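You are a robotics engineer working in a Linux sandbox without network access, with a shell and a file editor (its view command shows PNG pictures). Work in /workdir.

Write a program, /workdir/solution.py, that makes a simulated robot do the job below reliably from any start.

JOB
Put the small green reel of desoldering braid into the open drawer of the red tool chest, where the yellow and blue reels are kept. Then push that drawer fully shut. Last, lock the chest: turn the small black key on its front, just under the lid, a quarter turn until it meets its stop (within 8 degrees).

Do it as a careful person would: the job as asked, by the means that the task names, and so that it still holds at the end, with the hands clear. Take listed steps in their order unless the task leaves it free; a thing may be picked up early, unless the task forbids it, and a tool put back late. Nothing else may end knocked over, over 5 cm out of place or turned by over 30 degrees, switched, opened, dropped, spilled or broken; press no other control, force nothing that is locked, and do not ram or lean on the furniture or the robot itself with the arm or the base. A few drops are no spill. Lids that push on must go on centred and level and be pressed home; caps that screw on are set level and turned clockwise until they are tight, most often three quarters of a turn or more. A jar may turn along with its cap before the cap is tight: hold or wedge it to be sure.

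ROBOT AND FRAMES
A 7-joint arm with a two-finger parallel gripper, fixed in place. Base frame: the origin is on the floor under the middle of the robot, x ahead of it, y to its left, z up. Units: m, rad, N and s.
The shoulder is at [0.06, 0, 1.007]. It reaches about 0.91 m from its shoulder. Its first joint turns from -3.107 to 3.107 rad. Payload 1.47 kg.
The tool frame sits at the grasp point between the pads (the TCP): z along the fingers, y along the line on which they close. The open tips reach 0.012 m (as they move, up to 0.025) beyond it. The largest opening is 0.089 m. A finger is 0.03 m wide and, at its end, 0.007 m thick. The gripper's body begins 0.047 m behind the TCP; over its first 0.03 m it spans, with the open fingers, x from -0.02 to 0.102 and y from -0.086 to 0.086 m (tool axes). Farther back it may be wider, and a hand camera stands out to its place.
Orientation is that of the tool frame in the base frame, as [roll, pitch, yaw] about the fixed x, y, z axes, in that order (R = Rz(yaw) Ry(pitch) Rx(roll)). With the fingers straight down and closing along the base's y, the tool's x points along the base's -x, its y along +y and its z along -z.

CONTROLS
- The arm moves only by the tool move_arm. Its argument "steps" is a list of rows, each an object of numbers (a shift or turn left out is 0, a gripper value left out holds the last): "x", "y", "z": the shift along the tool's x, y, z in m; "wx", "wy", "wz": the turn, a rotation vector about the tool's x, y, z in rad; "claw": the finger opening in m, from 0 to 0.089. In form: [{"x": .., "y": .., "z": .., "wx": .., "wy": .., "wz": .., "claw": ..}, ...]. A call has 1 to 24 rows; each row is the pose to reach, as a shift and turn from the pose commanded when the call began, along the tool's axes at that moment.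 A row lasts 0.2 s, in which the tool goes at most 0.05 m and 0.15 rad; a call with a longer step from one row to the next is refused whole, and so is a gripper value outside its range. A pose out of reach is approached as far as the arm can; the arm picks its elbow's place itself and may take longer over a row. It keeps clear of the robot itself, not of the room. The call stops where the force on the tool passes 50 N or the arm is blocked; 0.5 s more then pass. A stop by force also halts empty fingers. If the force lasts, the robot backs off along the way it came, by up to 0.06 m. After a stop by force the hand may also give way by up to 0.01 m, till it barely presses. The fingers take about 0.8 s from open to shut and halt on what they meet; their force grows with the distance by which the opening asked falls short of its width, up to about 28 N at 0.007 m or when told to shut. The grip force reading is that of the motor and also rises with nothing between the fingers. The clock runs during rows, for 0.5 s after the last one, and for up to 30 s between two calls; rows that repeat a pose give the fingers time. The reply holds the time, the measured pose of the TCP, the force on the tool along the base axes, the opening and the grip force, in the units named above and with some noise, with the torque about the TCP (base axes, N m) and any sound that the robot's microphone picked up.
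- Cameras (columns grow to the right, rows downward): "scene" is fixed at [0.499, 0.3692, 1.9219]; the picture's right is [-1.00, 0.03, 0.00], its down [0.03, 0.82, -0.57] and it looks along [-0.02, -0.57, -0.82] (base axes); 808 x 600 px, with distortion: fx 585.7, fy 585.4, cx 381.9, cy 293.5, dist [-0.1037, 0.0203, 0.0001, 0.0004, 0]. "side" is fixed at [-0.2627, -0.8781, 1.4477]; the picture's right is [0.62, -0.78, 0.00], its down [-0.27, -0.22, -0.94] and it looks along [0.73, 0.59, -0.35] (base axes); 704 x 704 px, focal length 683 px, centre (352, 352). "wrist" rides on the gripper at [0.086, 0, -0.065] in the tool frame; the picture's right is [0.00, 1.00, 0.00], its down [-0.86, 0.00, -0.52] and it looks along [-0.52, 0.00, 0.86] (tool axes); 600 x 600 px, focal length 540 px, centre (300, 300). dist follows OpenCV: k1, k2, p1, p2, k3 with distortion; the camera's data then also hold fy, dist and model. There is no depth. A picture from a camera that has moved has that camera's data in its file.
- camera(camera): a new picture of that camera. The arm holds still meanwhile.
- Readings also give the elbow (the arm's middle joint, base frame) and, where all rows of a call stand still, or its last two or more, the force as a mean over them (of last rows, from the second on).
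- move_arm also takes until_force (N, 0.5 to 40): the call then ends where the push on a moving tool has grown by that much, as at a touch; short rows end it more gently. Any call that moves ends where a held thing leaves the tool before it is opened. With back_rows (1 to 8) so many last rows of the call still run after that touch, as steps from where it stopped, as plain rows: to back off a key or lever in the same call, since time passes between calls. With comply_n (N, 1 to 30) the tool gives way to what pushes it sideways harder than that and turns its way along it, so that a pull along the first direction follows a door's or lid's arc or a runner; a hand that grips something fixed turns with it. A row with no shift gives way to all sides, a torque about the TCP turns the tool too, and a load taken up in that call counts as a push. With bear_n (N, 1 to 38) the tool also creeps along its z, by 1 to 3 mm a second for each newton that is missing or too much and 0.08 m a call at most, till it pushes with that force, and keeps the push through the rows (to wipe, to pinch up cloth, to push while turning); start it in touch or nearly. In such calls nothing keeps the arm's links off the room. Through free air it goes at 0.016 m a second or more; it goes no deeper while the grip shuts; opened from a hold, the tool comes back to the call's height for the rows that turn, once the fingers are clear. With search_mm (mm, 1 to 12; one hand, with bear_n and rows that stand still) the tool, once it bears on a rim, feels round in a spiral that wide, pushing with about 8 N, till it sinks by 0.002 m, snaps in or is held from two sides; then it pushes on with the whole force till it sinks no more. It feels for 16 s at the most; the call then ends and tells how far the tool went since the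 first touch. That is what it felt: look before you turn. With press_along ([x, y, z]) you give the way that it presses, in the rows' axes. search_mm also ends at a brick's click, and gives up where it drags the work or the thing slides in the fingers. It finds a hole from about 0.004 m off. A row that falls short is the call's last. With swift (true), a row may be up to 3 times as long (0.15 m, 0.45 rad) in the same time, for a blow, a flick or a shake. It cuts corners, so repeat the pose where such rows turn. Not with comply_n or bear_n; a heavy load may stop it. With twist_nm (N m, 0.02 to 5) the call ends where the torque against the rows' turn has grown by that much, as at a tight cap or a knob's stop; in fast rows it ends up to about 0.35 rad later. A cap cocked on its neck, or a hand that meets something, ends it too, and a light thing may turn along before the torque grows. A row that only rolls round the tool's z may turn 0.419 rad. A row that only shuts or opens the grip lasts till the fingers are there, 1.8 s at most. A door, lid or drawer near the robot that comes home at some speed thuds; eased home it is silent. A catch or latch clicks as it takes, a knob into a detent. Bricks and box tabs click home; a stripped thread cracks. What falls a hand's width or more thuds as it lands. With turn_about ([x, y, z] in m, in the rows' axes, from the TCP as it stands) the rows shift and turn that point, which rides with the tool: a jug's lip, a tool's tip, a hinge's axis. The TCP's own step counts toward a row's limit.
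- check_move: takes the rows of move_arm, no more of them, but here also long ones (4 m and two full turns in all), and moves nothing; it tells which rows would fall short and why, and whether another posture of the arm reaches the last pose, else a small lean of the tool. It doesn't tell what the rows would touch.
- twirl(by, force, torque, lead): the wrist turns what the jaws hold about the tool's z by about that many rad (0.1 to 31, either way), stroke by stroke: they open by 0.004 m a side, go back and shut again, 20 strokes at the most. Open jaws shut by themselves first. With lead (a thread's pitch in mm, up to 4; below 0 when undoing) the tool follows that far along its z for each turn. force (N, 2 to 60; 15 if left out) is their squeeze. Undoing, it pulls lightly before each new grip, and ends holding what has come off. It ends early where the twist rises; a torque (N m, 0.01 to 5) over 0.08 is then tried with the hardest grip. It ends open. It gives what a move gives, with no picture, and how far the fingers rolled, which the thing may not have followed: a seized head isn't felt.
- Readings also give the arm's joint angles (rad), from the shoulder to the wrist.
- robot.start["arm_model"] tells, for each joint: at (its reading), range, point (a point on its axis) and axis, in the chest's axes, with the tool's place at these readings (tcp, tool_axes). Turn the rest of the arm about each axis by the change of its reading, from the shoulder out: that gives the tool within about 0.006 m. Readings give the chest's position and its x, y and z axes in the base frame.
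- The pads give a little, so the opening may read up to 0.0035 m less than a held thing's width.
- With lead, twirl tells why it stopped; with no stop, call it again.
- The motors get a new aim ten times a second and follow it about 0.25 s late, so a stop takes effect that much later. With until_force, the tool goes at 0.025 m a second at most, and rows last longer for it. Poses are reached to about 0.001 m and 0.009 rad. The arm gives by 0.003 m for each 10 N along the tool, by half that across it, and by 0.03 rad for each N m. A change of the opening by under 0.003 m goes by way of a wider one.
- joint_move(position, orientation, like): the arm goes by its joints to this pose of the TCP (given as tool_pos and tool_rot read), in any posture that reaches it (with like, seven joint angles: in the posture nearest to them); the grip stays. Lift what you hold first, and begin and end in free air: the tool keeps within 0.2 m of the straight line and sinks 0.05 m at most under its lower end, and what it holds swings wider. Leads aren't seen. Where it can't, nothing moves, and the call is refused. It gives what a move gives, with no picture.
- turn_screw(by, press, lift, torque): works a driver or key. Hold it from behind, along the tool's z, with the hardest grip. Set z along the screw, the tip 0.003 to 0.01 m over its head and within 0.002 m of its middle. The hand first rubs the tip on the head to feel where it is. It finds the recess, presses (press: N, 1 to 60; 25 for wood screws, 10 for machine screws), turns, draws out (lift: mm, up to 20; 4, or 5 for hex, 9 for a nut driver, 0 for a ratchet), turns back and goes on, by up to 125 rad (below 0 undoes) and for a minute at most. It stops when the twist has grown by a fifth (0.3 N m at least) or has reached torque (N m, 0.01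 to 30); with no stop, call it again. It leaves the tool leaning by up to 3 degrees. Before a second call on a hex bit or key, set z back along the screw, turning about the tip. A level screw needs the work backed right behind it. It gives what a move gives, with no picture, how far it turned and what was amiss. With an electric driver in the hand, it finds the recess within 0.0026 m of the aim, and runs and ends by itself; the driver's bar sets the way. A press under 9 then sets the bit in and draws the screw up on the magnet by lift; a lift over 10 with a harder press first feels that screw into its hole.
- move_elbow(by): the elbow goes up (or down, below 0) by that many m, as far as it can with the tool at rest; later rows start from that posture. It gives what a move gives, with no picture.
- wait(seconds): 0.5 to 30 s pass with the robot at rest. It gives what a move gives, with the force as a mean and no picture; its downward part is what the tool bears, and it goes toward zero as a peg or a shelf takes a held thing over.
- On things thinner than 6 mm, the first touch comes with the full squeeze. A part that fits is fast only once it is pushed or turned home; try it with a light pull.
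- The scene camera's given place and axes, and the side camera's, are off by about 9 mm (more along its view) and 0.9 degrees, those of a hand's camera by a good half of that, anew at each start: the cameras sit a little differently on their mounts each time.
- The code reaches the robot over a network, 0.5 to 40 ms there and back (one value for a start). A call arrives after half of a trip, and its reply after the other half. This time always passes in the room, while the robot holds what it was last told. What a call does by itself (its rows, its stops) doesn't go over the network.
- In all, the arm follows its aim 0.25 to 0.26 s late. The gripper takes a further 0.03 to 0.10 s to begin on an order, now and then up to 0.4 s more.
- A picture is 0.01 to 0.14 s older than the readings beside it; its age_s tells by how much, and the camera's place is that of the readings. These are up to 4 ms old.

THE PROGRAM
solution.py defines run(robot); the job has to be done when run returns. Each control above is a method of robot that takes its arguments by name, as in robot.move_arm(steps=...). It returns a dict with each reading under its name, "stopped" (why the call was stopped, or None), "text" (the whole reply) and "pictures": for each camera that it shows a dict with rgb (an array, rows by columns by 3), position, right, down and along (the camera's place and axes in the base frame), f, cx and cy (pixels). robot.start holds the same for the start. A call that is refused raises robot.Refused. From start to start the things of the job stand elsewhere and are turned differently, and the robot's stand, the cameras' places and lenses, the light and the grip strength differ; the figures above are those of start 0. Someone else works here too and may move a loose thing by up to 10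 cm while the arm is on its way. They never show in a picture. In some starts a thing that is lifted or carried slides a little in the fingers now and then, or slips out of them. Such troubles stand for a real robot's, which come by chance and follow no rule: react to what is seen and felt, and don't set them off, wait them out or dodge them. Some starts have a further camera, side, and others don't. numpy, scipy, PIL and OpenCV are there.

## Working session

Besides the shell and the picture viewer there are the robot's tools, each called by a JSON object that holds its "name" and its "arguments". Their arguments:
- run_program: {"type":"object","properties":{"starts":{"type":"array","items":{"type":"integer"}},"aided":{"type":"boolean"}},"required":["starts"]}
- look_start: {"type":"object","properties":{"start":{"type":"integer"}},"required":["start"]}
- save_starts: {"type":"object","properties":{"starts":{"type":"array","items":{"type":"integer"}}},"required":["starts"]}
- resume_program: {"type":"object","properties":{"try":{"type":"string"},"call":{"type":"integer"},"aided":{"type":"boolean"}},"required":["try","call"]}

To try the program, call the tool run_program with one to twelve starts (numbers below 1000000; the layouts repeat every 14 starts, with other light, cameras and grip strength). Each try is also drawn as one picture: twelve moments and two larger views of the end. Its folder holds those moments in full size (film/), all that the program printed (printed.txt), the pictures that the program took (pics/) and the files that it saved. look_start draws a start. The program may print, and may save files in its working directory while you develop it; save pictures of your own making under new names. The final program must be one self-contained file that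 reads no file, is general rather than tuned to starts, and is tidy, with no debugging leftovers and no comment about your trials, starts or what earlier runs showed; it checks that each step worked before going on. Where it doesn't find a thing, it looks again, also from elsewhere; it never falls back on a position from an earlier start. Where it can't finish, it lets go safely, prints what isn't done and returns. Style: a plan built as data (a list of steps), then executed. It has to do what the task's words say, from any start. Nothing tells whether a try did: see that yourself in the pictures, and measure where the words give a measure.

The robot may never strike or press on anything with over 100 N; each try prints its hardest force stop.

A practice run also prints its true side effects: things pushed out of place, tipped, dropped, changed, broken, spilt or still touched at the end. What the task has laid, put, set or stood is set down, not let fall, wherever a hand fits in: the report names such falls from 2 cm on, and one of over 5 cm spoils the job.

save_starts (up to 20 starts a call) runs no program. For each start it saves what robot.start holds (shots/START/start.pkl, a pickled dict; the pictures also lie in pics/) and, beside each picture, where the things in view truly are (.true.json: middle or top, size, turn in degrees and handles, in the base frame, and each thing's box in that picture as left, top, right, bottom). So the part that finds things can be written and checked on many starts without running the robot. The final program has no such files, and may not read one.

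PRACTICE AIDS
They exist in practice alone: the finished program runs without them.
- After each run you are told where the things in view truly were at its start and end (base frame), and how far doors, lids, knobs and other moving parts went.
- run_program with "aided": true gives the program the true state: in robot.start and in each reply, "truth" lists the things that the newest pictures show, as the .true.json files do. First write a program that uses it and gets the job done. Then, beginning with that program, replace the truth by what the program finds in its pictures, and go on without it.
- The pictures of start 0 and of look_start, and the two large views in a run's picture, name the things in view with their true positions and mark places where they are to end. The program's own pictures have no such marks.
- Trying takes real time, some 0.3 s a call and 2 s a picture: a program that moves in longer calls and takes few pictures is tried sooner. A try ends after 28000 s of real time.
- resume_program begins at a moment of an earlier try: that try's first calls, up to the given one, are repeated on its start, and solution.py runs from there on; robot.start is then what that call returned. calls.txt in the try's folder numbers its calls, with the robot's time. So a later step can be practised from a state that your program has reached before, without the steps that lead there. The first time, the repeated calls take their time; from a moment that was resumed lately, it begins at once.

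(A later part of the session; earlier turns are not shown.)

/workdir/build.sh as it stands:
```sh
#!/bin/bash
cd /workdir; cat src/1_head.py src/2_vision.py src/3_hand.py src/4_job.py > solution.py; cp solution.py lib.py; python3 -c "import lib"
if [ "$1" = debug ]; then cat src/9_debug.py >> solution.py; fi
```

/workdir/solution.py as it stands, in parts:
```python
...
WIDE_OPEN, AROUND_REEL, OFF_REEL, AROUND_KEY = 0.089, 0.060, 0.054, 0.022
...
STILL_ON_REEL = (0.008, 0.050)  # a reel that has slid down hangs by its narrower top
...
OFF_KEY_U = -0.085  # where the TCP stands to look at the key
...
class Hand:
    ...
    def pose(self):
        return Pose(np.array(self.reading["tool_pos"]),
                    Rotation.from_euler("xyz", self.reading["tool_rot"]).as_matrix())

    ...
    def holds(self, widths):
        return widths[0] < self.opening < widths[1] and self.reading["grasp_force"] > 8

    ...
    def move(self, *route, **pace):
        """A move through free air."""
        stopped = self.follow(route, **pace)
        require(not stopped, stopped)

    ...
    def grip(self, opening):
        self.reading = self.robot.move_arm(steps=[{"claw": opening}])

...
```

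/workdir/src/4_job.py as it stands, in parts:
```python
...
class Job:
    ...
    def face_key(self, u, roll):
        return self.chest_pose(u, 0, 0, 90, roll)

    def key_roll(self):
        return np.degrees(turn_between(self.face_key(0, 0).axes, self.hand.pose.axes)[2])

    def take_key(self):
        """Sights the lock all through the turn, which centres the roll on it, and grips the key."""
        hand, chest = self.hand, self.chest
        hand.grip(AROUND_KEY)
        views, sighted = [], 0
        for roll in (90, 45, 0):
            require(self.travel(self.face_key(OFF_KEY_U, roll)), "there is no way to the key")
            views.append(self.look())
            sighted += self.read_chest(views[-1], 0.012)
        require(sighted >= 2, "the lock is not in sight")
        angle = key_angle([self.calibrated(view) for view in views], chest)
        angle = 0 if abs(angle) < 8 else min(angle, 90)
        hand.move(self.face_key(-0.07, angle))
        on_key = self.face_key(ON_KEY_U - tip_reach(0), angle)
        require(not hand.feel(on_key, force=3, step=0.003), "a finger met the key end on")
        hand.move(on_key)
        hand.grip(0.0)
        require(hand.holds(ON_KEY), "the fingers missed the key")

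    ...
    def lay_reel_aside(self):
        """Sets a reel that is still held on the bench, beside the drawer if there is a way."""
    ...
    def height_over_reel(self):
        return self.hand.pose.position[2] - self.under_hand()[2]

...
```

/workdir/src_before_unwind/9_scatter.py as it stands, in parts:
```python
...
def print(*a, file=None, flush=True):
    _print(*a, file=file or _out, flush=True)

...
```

{"name": "run_program", "arguments": {"starts": [200,204,202,209,211]}}

```text
start 200: the program ran to its end; ended at 366 s after 288 calls; force stops 0; side effects: wick was dropped, not set down; picture: runs/028_start200/film.png
truly, at the start (base frame, m): desoldering braid middle [0.808, -0.198, 0.905], turned 75.0 degrees; inside of the tool chest braid drawer top [0.462, 0.529, 1.114], turned -45.0 degrees; tool chest braid drawer middle [0.441, 0.509, 1.122], slid to 0.15 (shut 0.0, open 0.212); tool chest lock key middle [0.492, 0.488, 1.231], turned to 0.0 degrees (shut 0.0, open 90.0)
truly, at the end (base frame, m): desoldering braid middle [0.567, 0.527, 1.119], turned 60.0 degrees; tool chest braid drawer middle [0.547, 0.615, 1.122], slid to -0.0 (shut 0.0, open 0.212); tool chest lock key middle [0.492, 0.488, 1.231], turned to 89.9 degrees (shut 0.0, open 90.0); tool chest tweezers drawer middle [0.547, 0.615, 1.171], slid to 0.0 (shut 0.0, open 0.212); desoldering braid middle [0.535, 0.602, 1.119], turned -35.0 degrees; tool chest lid middle [0.669, 0.538, 1.29], turned to -0.0 degrees (shut 0.0, open 95.0); desoldering braid middle [0.474, 0.658, 1.119], turned -51.0 degrees; flux pen middle [0.704, 0.371, 1.171], turned -40.0 degrees; tool chest drivers drawer middle [0.645, 0.514, 1.067], slid to 0.0 (shut 0.0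, open 0.212); tool chest flux drawer middle [0.746, 0.416, 1.171], slid to 0.0 (shut 0.0, open 0.212); desoldering braid middle [0.6, 0.672, 1.119], turned -39.0 degrees; tool chest stubs drawer middle [0.746, 0.416, 1.122], slid to 0.0 (shut 0.0, open 0.212); tool chest boards drawer middle [0.645, 0.514, 1.006], slid to 0.0 (shut 0.0, open 0.212); desoldering braid middle [0.54, 0.731, 1.119], turned -46.0 degrees; flux pen middle [0.251, 0.504, 0.908], turned 35.0 degrees; tool chest spools drawer middle [0.644, 0.513, 0.941], slid to 0.0 (shut 0.0, open 0.212)
truly, parts that move: tool chest braid drawer slides from 0 (shut) to 212 (open) mm: 150 at the start, -0 to 150 on the way, -0 at the end; tool chest lock key turns from 0 (shut) to 90 (open) degrees: 0 at the start, 0 to 90 on the way, 89.9 at the end; tool chest lid turns from 0 (shut) to 95 (open) degrees: -0 at the start, -0 to -0 on the way, -0 at the end; tool chest tweezers drawer slides from 0 (shut) to 212 (open) mm: 0 at the start, 0 to 0 on the way, 0 at the end; tool chest drivers drawer slides from 0 (shut) to 212 (open) mm: 0 at the start, 0 to 0 on the way, 0 at the end; tool chest flux drawer slides from 0 (shut) to 212 (open) mm: 0 at the start, 0 to 0 on the way, 0 at the end; tool chest stubs drawer slides from 0 (shut) to 212 (open) mm: 0 at the start, 0 to 0 on the way, 0 at the end; tool chest boards drawer slides from 0 (shut) to 212 (open) mm: 0 at the start, 0 to 0 on the way, 0 at the end

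start 204: the program ran to its end; ended at 371 s after 299 calls; force stops 0; side effects: wick was dropped, not set down; picture: runs/028_start204/film.png
truly, at the start (base frame, m): desoldering braid middle [-0.01, -0.791, 0.905], turned -139.0 degrees; inside of the tool chest braid drawer top [0.564, -0.497, 1.114], turned -135.0 degrees; tool chest braid drawer middle [0.544, -0.477, 1.122], slid to 0.15 (shut 0.0, open 0.212); tool chest lock key middle [0.523, -0.527, 1.231], turned to 0.0 degrees (shut 0.0, open 90.0); desoldering braid middle [0.531, -0.464, 1.119], turned -125.0 degrees
truly, at the end (base frame, m): desoldering braid middle [0.565, -0.603, 1.119], turned -7.0 degrees; tool chest braid drawer middle [0.65, -0.583, 1.122], slid to -0.0 (shut 0.0, open 0.212); tool chest lock key middle [0.523, -0.527, 1.231], turned to 90.0 degrees (shut 0.0, open 90.0); tool chest tweezers drawer middle [0.65, -0.583, 1.171], slid to 0.0 (shut 0.0, open 0.212); desoldering braid middle [0.637, -0.57, 1.119], turned -125.0 degrees; tool chest lid middle [0.574, -0.705, 1.29], turned to -0.0 degrees (shut 0.0, open 95.0); precision screwdriver middle [0.522, -0.653, 1.065], turned -134.0 degrees; desoldering braid middle [0.693, -0.51, 1.119], turned -141.0 degrees; tool chest drivers drawer middle [0.549, -0.68, 1.067], slid to 0.0 (shut 0.0, open 0.212); tool chest flux drawer middle [0.452, -0.782, 1.171], slid to 0.0 (shut 0.0, open 0.212); desoldering braid middle [0.707, -0.635, 1.119], turned -129.0 degrees; tool chest stubs drawer middle [0.452, -0.782, 1.122], slid to 0.0 (shut 0.0, open 0.212); tool chest boards drawer middle [0.549, -0.68, 1.006], slid to 0.0 (shut 0.0, open 0.212); desoldering braid middle [0.766, -0.576, 1.119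], turned -136.0 degrees; flux pen middle [0.54, -0.286, 0.908], turned -55.0 degrees; brass standoff middle [0.629, -0.36, 0.913], turned -135.0 degrees
truly, parts that move: tool chest braid drawer slides from 0 (shut) to 212 (open) mm: 150 at the start, -0 to 150 on the way, -0 at the end; tool chest lock key turns from 0 (shut) to 90 (open) degrees: 0 at the start, 0 to 90 on the way, 90 at the end; tool chest lid turns from 0 (shut) to 95 (open) degrees: -0 at the start, -0 to -0 on the way, -0 at the end; tool chest tweezers drawer slides from 0 (shut) to 212 (open) mm: 0 at the start, 0 to 0 on the way, 0 at the end; tool chest drivers drawer slides from 0 (shut) to 212 (open) mm: 0 at the start, 0 to 0 on the way, 0 at the end; tool chest flux drawer slides from 0 (shut) to 212 (open) mm: 0 at the start, 0 to 0 on the way, 0 at the end; tool chest boards drawer slides from 0 (shut) to 212 (open) mm: 0 at the start, 0 to 0 on the way, 0 at the end; tool chest stubs drawer slides from 0 (shut) to 212 (open) mm: 0 at the start, 0 to 0 on the way, 0 at the end

start 202: the program ran to its end; ended at 350 s after 282 calls; force stops 0; side effects: wick was dropped, not set down; picture: runs/028_start202/film.png
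truly, at the start (base frame, m): desoldering braid middle [0.034, -0.728, 0.905], turned 125.0 degrees; inside of the tool chest braid drawer top [0.494, -0.497, 1.114], turned -135.0 degrees; tool chest braid drawer middle [0.473, -0.477, 1.122], slid to 0.15 (shut 0.0, open 0.212); tool chest lock key middle [0.453, -0.527, 1.231], turned to 0.0 degrees (shut 0.0, open 90.0)
truly, at the end (base frame, m): desoldering braid middle [0.497, -0.592, 1.119], turned -91.0 degrees; tool chest braid drawer middle [0.58, -0.583, 1.122], slid to -0.0 (shut 0.0, open 0.212); tool chest lock key middle [0.453, -0.527, 1.231], turned to 90.0 degrees (shut 0.0, open 90.0); tool chest tweezers drawer middle [0.58, -0.583, 1.171], slid to 0.0 (shut 0.0, open 0.212); desoldering braid middle [0.567, -0.57, 1.119], turned -125.0 degrees; tool chest lid middle [0.503, -0.705, 1.29], turned to -0.0 degrees (shut 0.0, open 95.0); precision screwdriver middle [0.452, -0.653, 1.065], turned -134.0 degrees; desoldering braid middle [0.622, -0.51, 1.119], turned -141.0 degrees; tool chest drivers drawer middle [0.478, -0.68, 1.067], slid to 0.0 (shut 0.0, open 0.212); tool chest flux drawer middle [0.381, -0.782, 1.171], slid to 0.0 (shut 0.0, open 0.212); desoldering braid middle [0.636, -0.635, 1.119], turned -129.0 degrees; tool chest stubs drawer middle [0.381, -0.782, 1.122], slid to 0.0 (shut 0.0, open 0.212); tool chest boards drawer middle [0.478, -0.68, 1.006], slid to 0.0 (shut 0.0, open 0.212); desoldering braid middle [0.695, -0.576, 1.119], turned -136.0 degrees; flux pen middle [0.469, -0.286, 0.908], turned -55.0 degrees; brass standoff middle [0.559, -0.361, 0.913], turned -135.0 degrees
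truly, parts that move: tool chest braid drawer slides from 0 (shut) to 212 (open) mm: 150 at the start, -0 to 150 on the way, -0 at the end; tool chest lock key turns from 0 (shut) to 90 (open) degrees: 0 at the start, 0 to 90 on the way, 90 at the end; tool chest lid turns from 0 (shut) to 95 (open) degrees: -0 at the start, -0 to -0 on the way, -0 at the end; tool chest tweezers drawer slides from 0 (shut) to 212 (open) mm: 0 at the start, 0 to 0 on the way, 0 at the end; tool chest drivers drawer slides from 0 (shut) to 212 (open) mm: 0 at the start, 0 to 0 on the way, 0 at the end; tool chest flux drawer slides from 0 (shut) to 212 (open) mm: 0 at the start, 0 to 0 on the way, 0 at the end; tool chest stubs drawer slides from 0 (shut) to 212 (open) mm: 0 at the start, 0 to 0 on the way, 0 at the end; tool chest boards drawer slides from 0 (shut) to 212 (open) mm: 0 at the start, 0 to 0 on the way, 0 at the end

start 209: the program ran to its end; ended at 419 s after 374 calls; force stops 0; side effects: wick was dropped, not set down; picture: runs/028_start209/film.png
truly, at the start (base frame, m): desoldering braid middle [0.563, -0.527, 0.905], turned -145.0 degrees; inside of the tool chest braid drawer top [0.651, 0.047, 1.114], turned -90.0 degrees; tool chest braid drawer middle [0.622, 0.047, 1.122], slid to 0.15 (shut 0.0, open 0.212); tool chest lock key middle [0.643, -0.003, 1.231], turned to 0.0 degrees (shut 0.0, open 90.0); desoldering braid middle [0.604, 0.047, 1.119], turned -80.0 degrees; desoldering braid middle [0.601, 0.129, 1.119], turned -96.0 degrees; desoldering braid middle [0.699, 0.05, 1.119], turned -84.0 degrees
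truly, at the end (base frame, m): tool chest braid drawer middle [0.772, 0.047, 1.122], slid to -0.0 (shut 0.0, open 0.212); tool chest lock key middle [0.643, -0.003, 1.231], turned to 90.0 degrees (shut 0.0, open 90.0); tweezers middle [0.75, 0.052, 1.168], turned -91.0 degrees; tool chest tweezers drawer middle [0.772, 0.047, 1.171], slid to 0.0 (shut 0.0, open 0.212); desoldering braid middle [0.754, 0.047, 1.119], turned -80.0 degrees; tool chest lid middle [0.804, -0.093, 1.29], turned to -0.0 degrees (shut 0.0, open 95.0); desoldering braid middle [0.751, 0.129, 1.119], turned -96.0 degrees; tool chest drivers drawer middle [0.769, -0.093, 1.067], slid to 0.0 (shut 0.0, open 0.212); flux pen middle [0.769, -0.234, 1.171], turned -88.0 degrees; tool chest flux drawer middle [0.772, -0.234, 1.171], slid to 0.0 (shut 0.0, open 0.212); desoldering braid middle [0.849, 0.05, 1.119], turned -84.0 degrees; tool chest stubs drawer middle [0.772, -0.234, 1.122], slid to 0.0 (shut 0.0, open 0.212); tool chest boards drawer middle [0.769, -0.093, 1.006], slid to 0.0 (shut 0.0, open 0.212); flux pen middle [0.484, 0.179, 0.908], turned -10.0 degrees; brass standoff middle [0.6, 0.19, 0.913], turned -90.0 degrees; tool chest spools drawer middle [0.768, -0.093, 0.941], slid to 0.0 (shut 0.0, open 0.212)
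truly, parts that move: tool chest braid drawer slides from 0 (shut) to 212 (open) mm: 150 at the start, 0 to 150 on the way, -0 at the end; tool chest lock key turns from 0 (shut) to 90 (open) degrees: 0 at the start, 0 to 90 on the way, 90 at the end; tool chest lid turns from 0 (shut) to 95 (open) degrees: -0 at the start, -0 to -0 on the way, -0 at the end; tool chest tweezers drawer slides from 0 (shut) to 212 (open) mm: 0 at the start, 0 to 0 on the way, 0 at the end; tool chest drivers drawer slides from 0 (shut) to 212 (open) mm: 0 at the start, 0 to 0 on the way, 0 at the end; tool chest flux drawer slides from 0 (shut) to 212 (open) mm: 0 at the start, 0 to 0 on the way, 0 at the end; tool chest stubs drawer slides from 0 (shut) to 212 (open) mm: 0 at the start, 0 to 0 on the way, 0 at the end; tool chest boards drawer slides from 0 (shut) to 212 (open) mm: 0 at the start, 0 to 0 on the way, 0 at the end

start 211: the program ran to its end; ended at 350 s after 290 calls; force stops 0; side effects: none; picture: runs/028_start211/film.png
truly, at the start (base frame, m): desoldering braid middle [0.474, -0.674, 0.905], turned -8.0 degrees; inside of the tool chest braid drawer top [0.701, 0.047, 1.114], turned -90.0 degrees; tool chest braid drawer middle [0.672, 0.047, 1.122], slid to 0.15 (shut 0.0, open 0.212); tool chest lock key middle [0.693, -0.003, 1.231], turned to 0.0 degrees (shut 0.0, open 90.0)
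truly, at the end (base frame, m): desoldering braid middle [0.774, -0.027, 1.119], turned 87.0 degrees; inside of the tool chest braid drawer top [0.851, 0.047, 1.114], turned -90.0 degrees; tool chest braid drawer middle [0.822, 0.047, 1.122], slid to -0.0 (shut 0.0, open 0.212); tool chest lock key middle [0.693, -0.003, 1.231], turned to 90.0 degrees (shut 0.0, open 90.0); tool chest tweezers drawer middle [0.822, 0.047, 1.171], slid to 0.0 (shut 0.0, open 0.212); desoldering braid middle [0.804, 0.047, 1.119], turned -80.0 degrees; heat tape roll middle [0.86, -0.018, 1.224], turned -83.0 degrees; tool chest lid middle [0.854, -0.093, 1.29], turned to -0.0 degrees (shut 0.0, open 95.0); desoldering braid middle [0.8, 0.129, 1.119], turned -96.0 degrees; tool chest drivers drawer middle [0.819, -0.093, 1.067], slid to 0.0 (shut 0.0, open 0.212); tweezers middle [0.905, 0.047, 1.168], turned -90.0 degrees; tool chest flux drawer middle [0.822, -0.234, 1.171], slid to 0.0 (shut 0.0, open 0.212); desoldering braid middle [0.899, 0.05, 1.119], turned -84.0 degrees; tool chest stubs drawer middle [0.822, -0.234, 1.122], slid to 0.0 (shut 0.0, open 0.212); tool chest boards drawer middle [0.819, -0.093, 1.006], slid to 0.0 (shut 0.0, open 0.212); desoldering braid middle [0.899, 0.134, 1.119], turned -91.0 degrees
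truly, parts that move: tool chest braid drawer slides from 0 (shut) to 212 (open) mm: 150 at the start, -0 to 150 on the way, -0 at the end; tool chest lock key turns from 0 (shut) to 90 (open) degrees: 0 at the start, 0 to 90 on the way, 90 at the end; tool chest tweezers drawer slides from 0 (shut) to 212 (open) mm: 0 at the start, 0 to 0 on the way, 0 at the end; tool chest lid turns from 0 (shut) to 95 (open) degrees: -0 at the start, -0 to -0 on the way, -0 at the end; tool chest drivers drawer slides from 0 (shut) to 212 (open) mm: 0 at the start, 0 to 0 on the way, 0 at the end; tool chest flux drawer slides from 0 (shut) to 212 (open) mm: 0 at the start, 0 to 0 on the way, 0 at the end; tool chest stubs drawer slides from 0 (shut) to 212 (open) mm: 0 at the start, 0 to 0 on the way, 0 at the end; tool chest boards drawer slides from 0 (shut) to 212 (open) mm: 0 at the start, 0 to 0 on the way, 0 at the end
```

```bash
cd /workdir; for s in 200 204 202 209 211; do echo "== $s"; grep -vE "harness|^The green reel lies at|^LAID" runs/028_start$s/scatter.txt | cut -c1-150; grep joint_move runs/028_start$s/log.txt | sed -E "s/.*'joint angles'//" ; done; python3 - <<'E'
import re,glob,numpy as np
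for f in sorted(glob.glob('/workdir/runs/028*/log.txt')):
    Q=np.array([eval(m[1]) for l in open(f) if (m:=re.search(r"'joint angles': (\[[^]]*\])",l))])
    print(f, 'max|j3| %.1f max|j5| %.1f min j6 %.1f max j2 %.1f'%(np.abs(Q[4:,2]).max(),np.abs(Q[4:,4]).max(),Q[:,5].min(),Q[:,1].max()), Q[-1].round(1))
E
```

```text
== 200
The chest's lock is at [0.503 0.499 1.231] m; its drawer is open by 0.151 m.
DROPPED at row 6 of 9
DROPPED at row 1 of 10
The green reel lies in the drawer.
The drawer is shut.
The key stands at its stop, turned by 90 degrees.
Done: the reel is in the drawer, the drawer is shut and the chest is locked.
: [0.831, -0.597, 0.01, 1.934, 0.023, 0.445, -0.019]}
: [1.532, -0.675, -0.389, 1.883, -0.789, 0.602, 0.52]}
== 204
The chest's lock is at [ 0.536 -0.538  1.231] m; its drawer is open by 0.150 m.
Could not pick up the reel: the reel has gone from under the hand.
Could not get the hand clear: it found no way there; nothing moved.
DROPPED at row 7 of 9
DROPPED at row 2 of 10
The green reel lies in the drawer.
The drawer is shut.
The key stands at its stop, turned by 90 degrees.
Done: the reel is in the drawer, the drawer is shut and the chest is locked.
: [-0.846, -0.6, 0.0, 1.939, -0.002, 0.44, 0.003]}
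: [-0.817, -0.599, -0.019, 1.93, -0.04, 0.454, 0.03]}
: [-0.822, -0.6, -0.017, 1.934, -0.024, 0.447, 0.014]}
: [-0.834, -0.599, -0.009, 1.934, -0.019, 0.447, 0.016]}
== 202
The chest's lock is at [ 0.464 -0.538  1.231] m; its drawer is open by 0.150 m.
DROPPED at row 6 of 9
DROPPED at row 6 of 9
The green reel lies in the drawer.
The drawer is shut.
The key stands at its stop, turned by 90 degrees.
Done: the reel is in the drawer, the drawer is shut and the chest is locked.
: [-0.895, -0.6, -0.023, 1.937, -0.033, 0.442, 0.023]}
: [-0.911, -0.6, -0.01, 1.936, -0.019, 0.447, 0.012]}
: [-0.915, -0.6, -0.007, 1.936, -0.023, 0.445, 0.016]}
: [-0.909, -0.6, -0.012, 1.932, -0.021, 0.45, 0.01]}
: [-0.915, -0.602, -0.009, 1.937, -0.012, 0.445, 0.003]}
== 209
The chest's lock is at [ 0.659 -0.004  1.231] m; its drawer is open by 0.151 m.
Could not pick up the reel: the reel has gone from under the hand.
DROPPED at row 6 of 9
DROPPED at row 5 of 9
The green reel lies in the drawer.
The drawer is shut.
The key stands at its stop, turned by 90 degrees.
Done: the reel is in the drawer, the drawer is shut and the chest is locked.
: [-0.007, -0.602, 0.0, 1.941, 0.0, 0.436, 0.0]}
: [0.377, -0.627, -0.239, 1.922, -0.459, 0.489, 0.309]}
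: [-0.012, -0.6, 0.003, 1.937, 0.002, 0.44, 0.0]}
: [0.377, -0.623, -0.237, 1.915, -0.463, 0.497, 0.314]}
== 211
The chest's lock is at [ 0.71  -0.002  1.231] m; its drawer is open by 0.151 m.
Could not carry the reel to the drawer: the reel slipped out of the fingers.
Could not carry the reel to the drawer: the reel slipped out of the fingers.
Could not get the hand clear: the arm fell short.
DROPPED at row 3 of 10
Could not pick up the reel: the reel slipped out of the fingers.
Could not pick up the reel: the reel has moved.
Could not carry the reel to the drawer: the reel slipped out of the fingers.
Could not carry the reel to the drawer: the reel slipped out of the fingers.
The green reel lies in the drawer.
The drawer is shut.
The key stands at its stop, turned by 90 degrees.
Done: the reel is in the drawer, the drawer is shut and the chest is locked.
: [-0.003, -0.6, 0.002, 1.939, 0.0, 0.44, -0.002]}
: [0.012, -0.599, -0.009, 1.936, -0.028, 0.443, 0.023]}
: [0.372, -0.621, -0.232, 1.918, -0.456, 0.489, 0.309]}
/workdir/runs/028_start200/log.txt max|j3| 3.0 max|j5| 2.9 min j6 -0.9 max j2 1.0 [ 1.2 -0.4 -0.3  2.2 -0.8  0.2  1.5]
/workdir/runs/028_start202/log.txt max|j3| 2.6 max|j5| 2.3 min j6 -1.2 max j2 1.0 [-0.5 -0.4 -0.4  2.2  0.1  0.2  0.5]
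/workdir/runs/028_start204/log.txt max|j3| 2.6 max|j5| 2.9 min j6 -1.2 max j2 1.4 [-1.1 -0.2  0.2  2.   0.6  0.1  0.2]
/workdir/runs/028_start209/log.txt max|j3| 2.9 max|j5| 3.1 min j6 -1.6 max j2 1.0 [ 1.1 -0.6 -0.5  1.9  2.  -0.8 -1.4]
/workdir/runs/028_start211/log.txt max|j3| 1.8 max|j5| 3.1 min j6 -1.4 max j2 0.9 [ 0.  -0.5 -0.   2.3 -0.   0.1  0.8]
```

```bash
cd /workdir && ./build.sh && awk 'length>100{print FILENAME": "FNR}' solution.py; (python3 -m pyflakes solution.py || true) 2>&1 | head; python3 - <<'E'
import ast,re
src=open('/workdir/solution.py').read(); t=ast.parse(src)
names=set()
for n in ast.walk(t):
    if isinstance(n,(ast.FunctionDef,ast.ClassDef)): names.add(n.name)
for n in t.body:
    if isinstance(n,ast.Assign):
        for x in ast.walk(n.targets[0]):
            if isinstance(x,ast.Name): names.add(x.id)
for n in sorted(names):
    if len(re.findall(r'\b'+n+r'\b',src))<2: print('unused',n)
print(len(src.splitlines()),'lines'); print([l for l in src.splitlines() if re.search(r'open\(|truth|debug|trial|start \d',l)])
E
sed -n '/-- after a setback/,$p' solution.py; sed -n '/def pick_reel/,/def under_hand/p' solution.py
```

```text
python3.13: No module named pyflakes
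unused run
1132 lines
[]
    # -- after a setback

    def lay_reel_aside(self):
        """Sets a reel that is still held on the bench, beside the drawer if there is a way."""
        hand = self.hand
        hand.follow(self.route_to(self.beside_drawer()) or [])
        self.reel = self.under_hand()
        if hand.holds(STILL_ON_REEL):
            hand.feel(shifted(hand.pose, -0.35 * UP), force=2.5, step=0.002)
            require(self.height_over_reel() < 0.04, "the reel is too high to be let go")
            hand.grip(OFF_REEL)

    def height_over_reel(self):
        return self.hand.pose.position[2] - self.under_hand()[2]

    def let_go(self):
        """Leaves the hand empty and a little way off whatever it was at."""
        hand = self.hand
        if hand.holds(STILL_ON_REEL):
            self.lay_reel_aside()
        if np.linalg.norm(hand.pose.position - self.chest.origin) < 0.075:
            hand.grip(AROUND_KEY)
            hand.move(self.face_key(OFF_KEY_U, self.key_roll()), step=0.02)
        elif self.height_over_reel() < 0.03:
            raised = shifted(hand.pose, HOVER_HEIGHT * UP)
            hand.follow([raised, drawn_back(raised, HOVER_BACK)], step=0.02)

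    def regroup(self):
        """Lets go, and undoes the twist that low reaches can leave in the arm."""
        if self.chest is None:
            return
        self.let_go()
        # With the fingers in line with the forearm, the wrist turns over in little room.
        *in_line, bent = (aloft(bearing(self.chest.origin), 0.45, 0.45, tilt)
                          for tilt in (95, 110, 78))
        if self.hand.is_twisted() and self.travel(*in_line):
            self.hand.untwist_to(bent)


# ---------------------------------------------------------------- the plan

# After a setback the plan goes on from the step's again_from, until the step has had its tries.
Step = namedtuple("Step", "name action again_from tries needless_if", defaults=[None])

PLAN = [
    Step("find the tool chest", Job.find_chest, Job.find_chest, 3),
    Step("measure the chest", Job.measure_chest, Job.find_chest, 3),
    Step("find the green reel", Job.find_reel, Job.find_reel, 3),
    Step("pick up the reel", Job.pick_reel, Job.find_reel, 10, Job.reel_must_stay),
    Step("carry the reel to the drawer", Job.carry_reel, Job.find_reel, 8, Job.reel_must_stay),
    Step("set the reel down there", Job.set_reel_down, Job.find_reel, 5, Job.reel_must_stay),
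    Step("see that the reel lies in the drawer", Job.check_reel_stowed, Job.find_reel, 4),
    Step("push the drawer shut", Job.shut_drawer, Job.shut_drawer, 3),
    Step("take hold of the key", Job.take_key, Job.take_key, 3),
    Step("turn the key to its stop", Job.turn_key, Job.shut_drawer, 3),
    Step("let go of the key", Job.release_key, Job.take_key, 3),
    Step("stand clear", Job.stand_clear, Job.stand_clear, 2),
]


def attempt(name, action, job):
    """Tells whether an action worked, and prints why not."""
    try:
        action(job)
    except (Setback, job.hand.robot.Refused) as setback:
        print(f"Could not {name}: {setback}.")
        return False
    return True


def run(robot):
    job, setbacks, index = Job(robot), Counter(), 0
    while index < len(PLAN):
        step = PLAN[index]
        if (step.needless_if and step.needless_if(job)) or attempt(step.name, step.action, job):
            index += 1
            continue
        attempt("get the hand clear", Job.regroup, job)
        setbacks[step] += 1
        if setbacks[step] == step.tries:
            print("Not done:", "; ".join(left.name for left in PLAN[index:]))
            return
        index = [earlier.action for earlier in PLAN].index(step.again_from)
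    print("Done: the reel is in the drawer, the drawer is shut and the chest is locked.")
    def pick_reel(self):
        """Feels for the surface with the open fingers, shuts them on the reel and lifts it."""
        hand = self.hand
        self.stuck_in_drawer = self.chest.in_drawer(self.reel)
        hand.grip(AROUND_REEL)
        yaw, self.tilt = self.approach_reel()

        def above_reel(height):
            return grip_pose(self.reel + (height - REEL_HEIGHT / 2) * UP, yaw, self.tilt)

        self.sight_reel_again(0.012)
        hand.move(above_reel(HOVER_HEIGHT), step=0.015)
        self.sight_reel_again(0.003)

        # The tips come forward as they shut, so they touch down first and then rise by as much.
        closing_drop = (reel_in_grip()[2] - tip_reach(AROUND_REEL)) * np.cos(np.radians(self.tilt))
        underlay = 0 if self.stuck_in_drawer else self.reel[2] - REEL_HEIGHT / 2 - self.chest.bench
        touched = hand.feel(above_reel(-closing_drop - underlay - 0.005), force=2.5, step=0.0012)
        height = hand.pose.position[2] + closing_drop - above_reel(0).position[2] if touched else 0
        require(height < 0.006, "a finger came down on something")
        hand.move(above_reel(height + 0.0006))
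        hand.grip(0.0)
        if not hand.holds(ON_REEL):
            hand.grip(AROUND_REEL)
            raise Setback("the fingers missed the reel")
        self.stuck_in_drawer = False
        lifted = above_reel(HOVER_HEIGHT)
        if self.chest.in_drawer(self.reel):
            self.carry(lifted)
        else:
            self.carry(lifted, drawn_back(lifted, HOVER_BACK))

    def under_hand(self):
```

```bash
cd /workdir && python3 - <<'E'
def sub(path, old, new):
    s=open(path).read(); assert s.count(old)==1, (path, old, s.count(old)); open(path,'w').write(s.replace(old,new))
sub('src/4_job.py','''        hand = self.hand
        if hand.holds(STILL_ON_REEL):
            self.lay_reel_aside()
        if np.linalg.norm(hand.pose.position - self.chest.origin) < 0.075:
            hand.grip(AROUND_KEY)
            hand.move(self.face_key(OFF_KEY_U, self.key_roll()), step=0.02)
        elif self.height_over_reel() < 0.03:
''','''        hand = self.hand
        if self.is_at_key():
            hand.grip(AROUND_KEY)
            hand.move(self.face_key(OFF_KEY_U, self.key_roll()), step=0.02)
        elif hand.holds(STILL_ON_REEL):
            self.lay_reel_aside()
        if self.height_over_reel() < 0.03:
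''')
sub('src/4_job.py','''    def take_key(self):''','''    def is_at_key(self):
        position, axes = self.hand.pose
        return np.linalg.norm(position - self.chest.origin) < 0.075 and abs(axes[2, 2]) < 0.2

    def take_key(self):''')
sub('src/4_job.py','''        underlay = 0 if''','''        # A reel that looks raised off the bench may only be upside down, so they feel all the way.
        underlay = 0 if''')
E
./build.sh && awk 'length>100{print FILENAME": "FNR}' solution.py; cp solution.py final_candidate_2.py; md5sum solution.py
```

```text
f380da272d75d73025ded803729d86a6  solution.py
```

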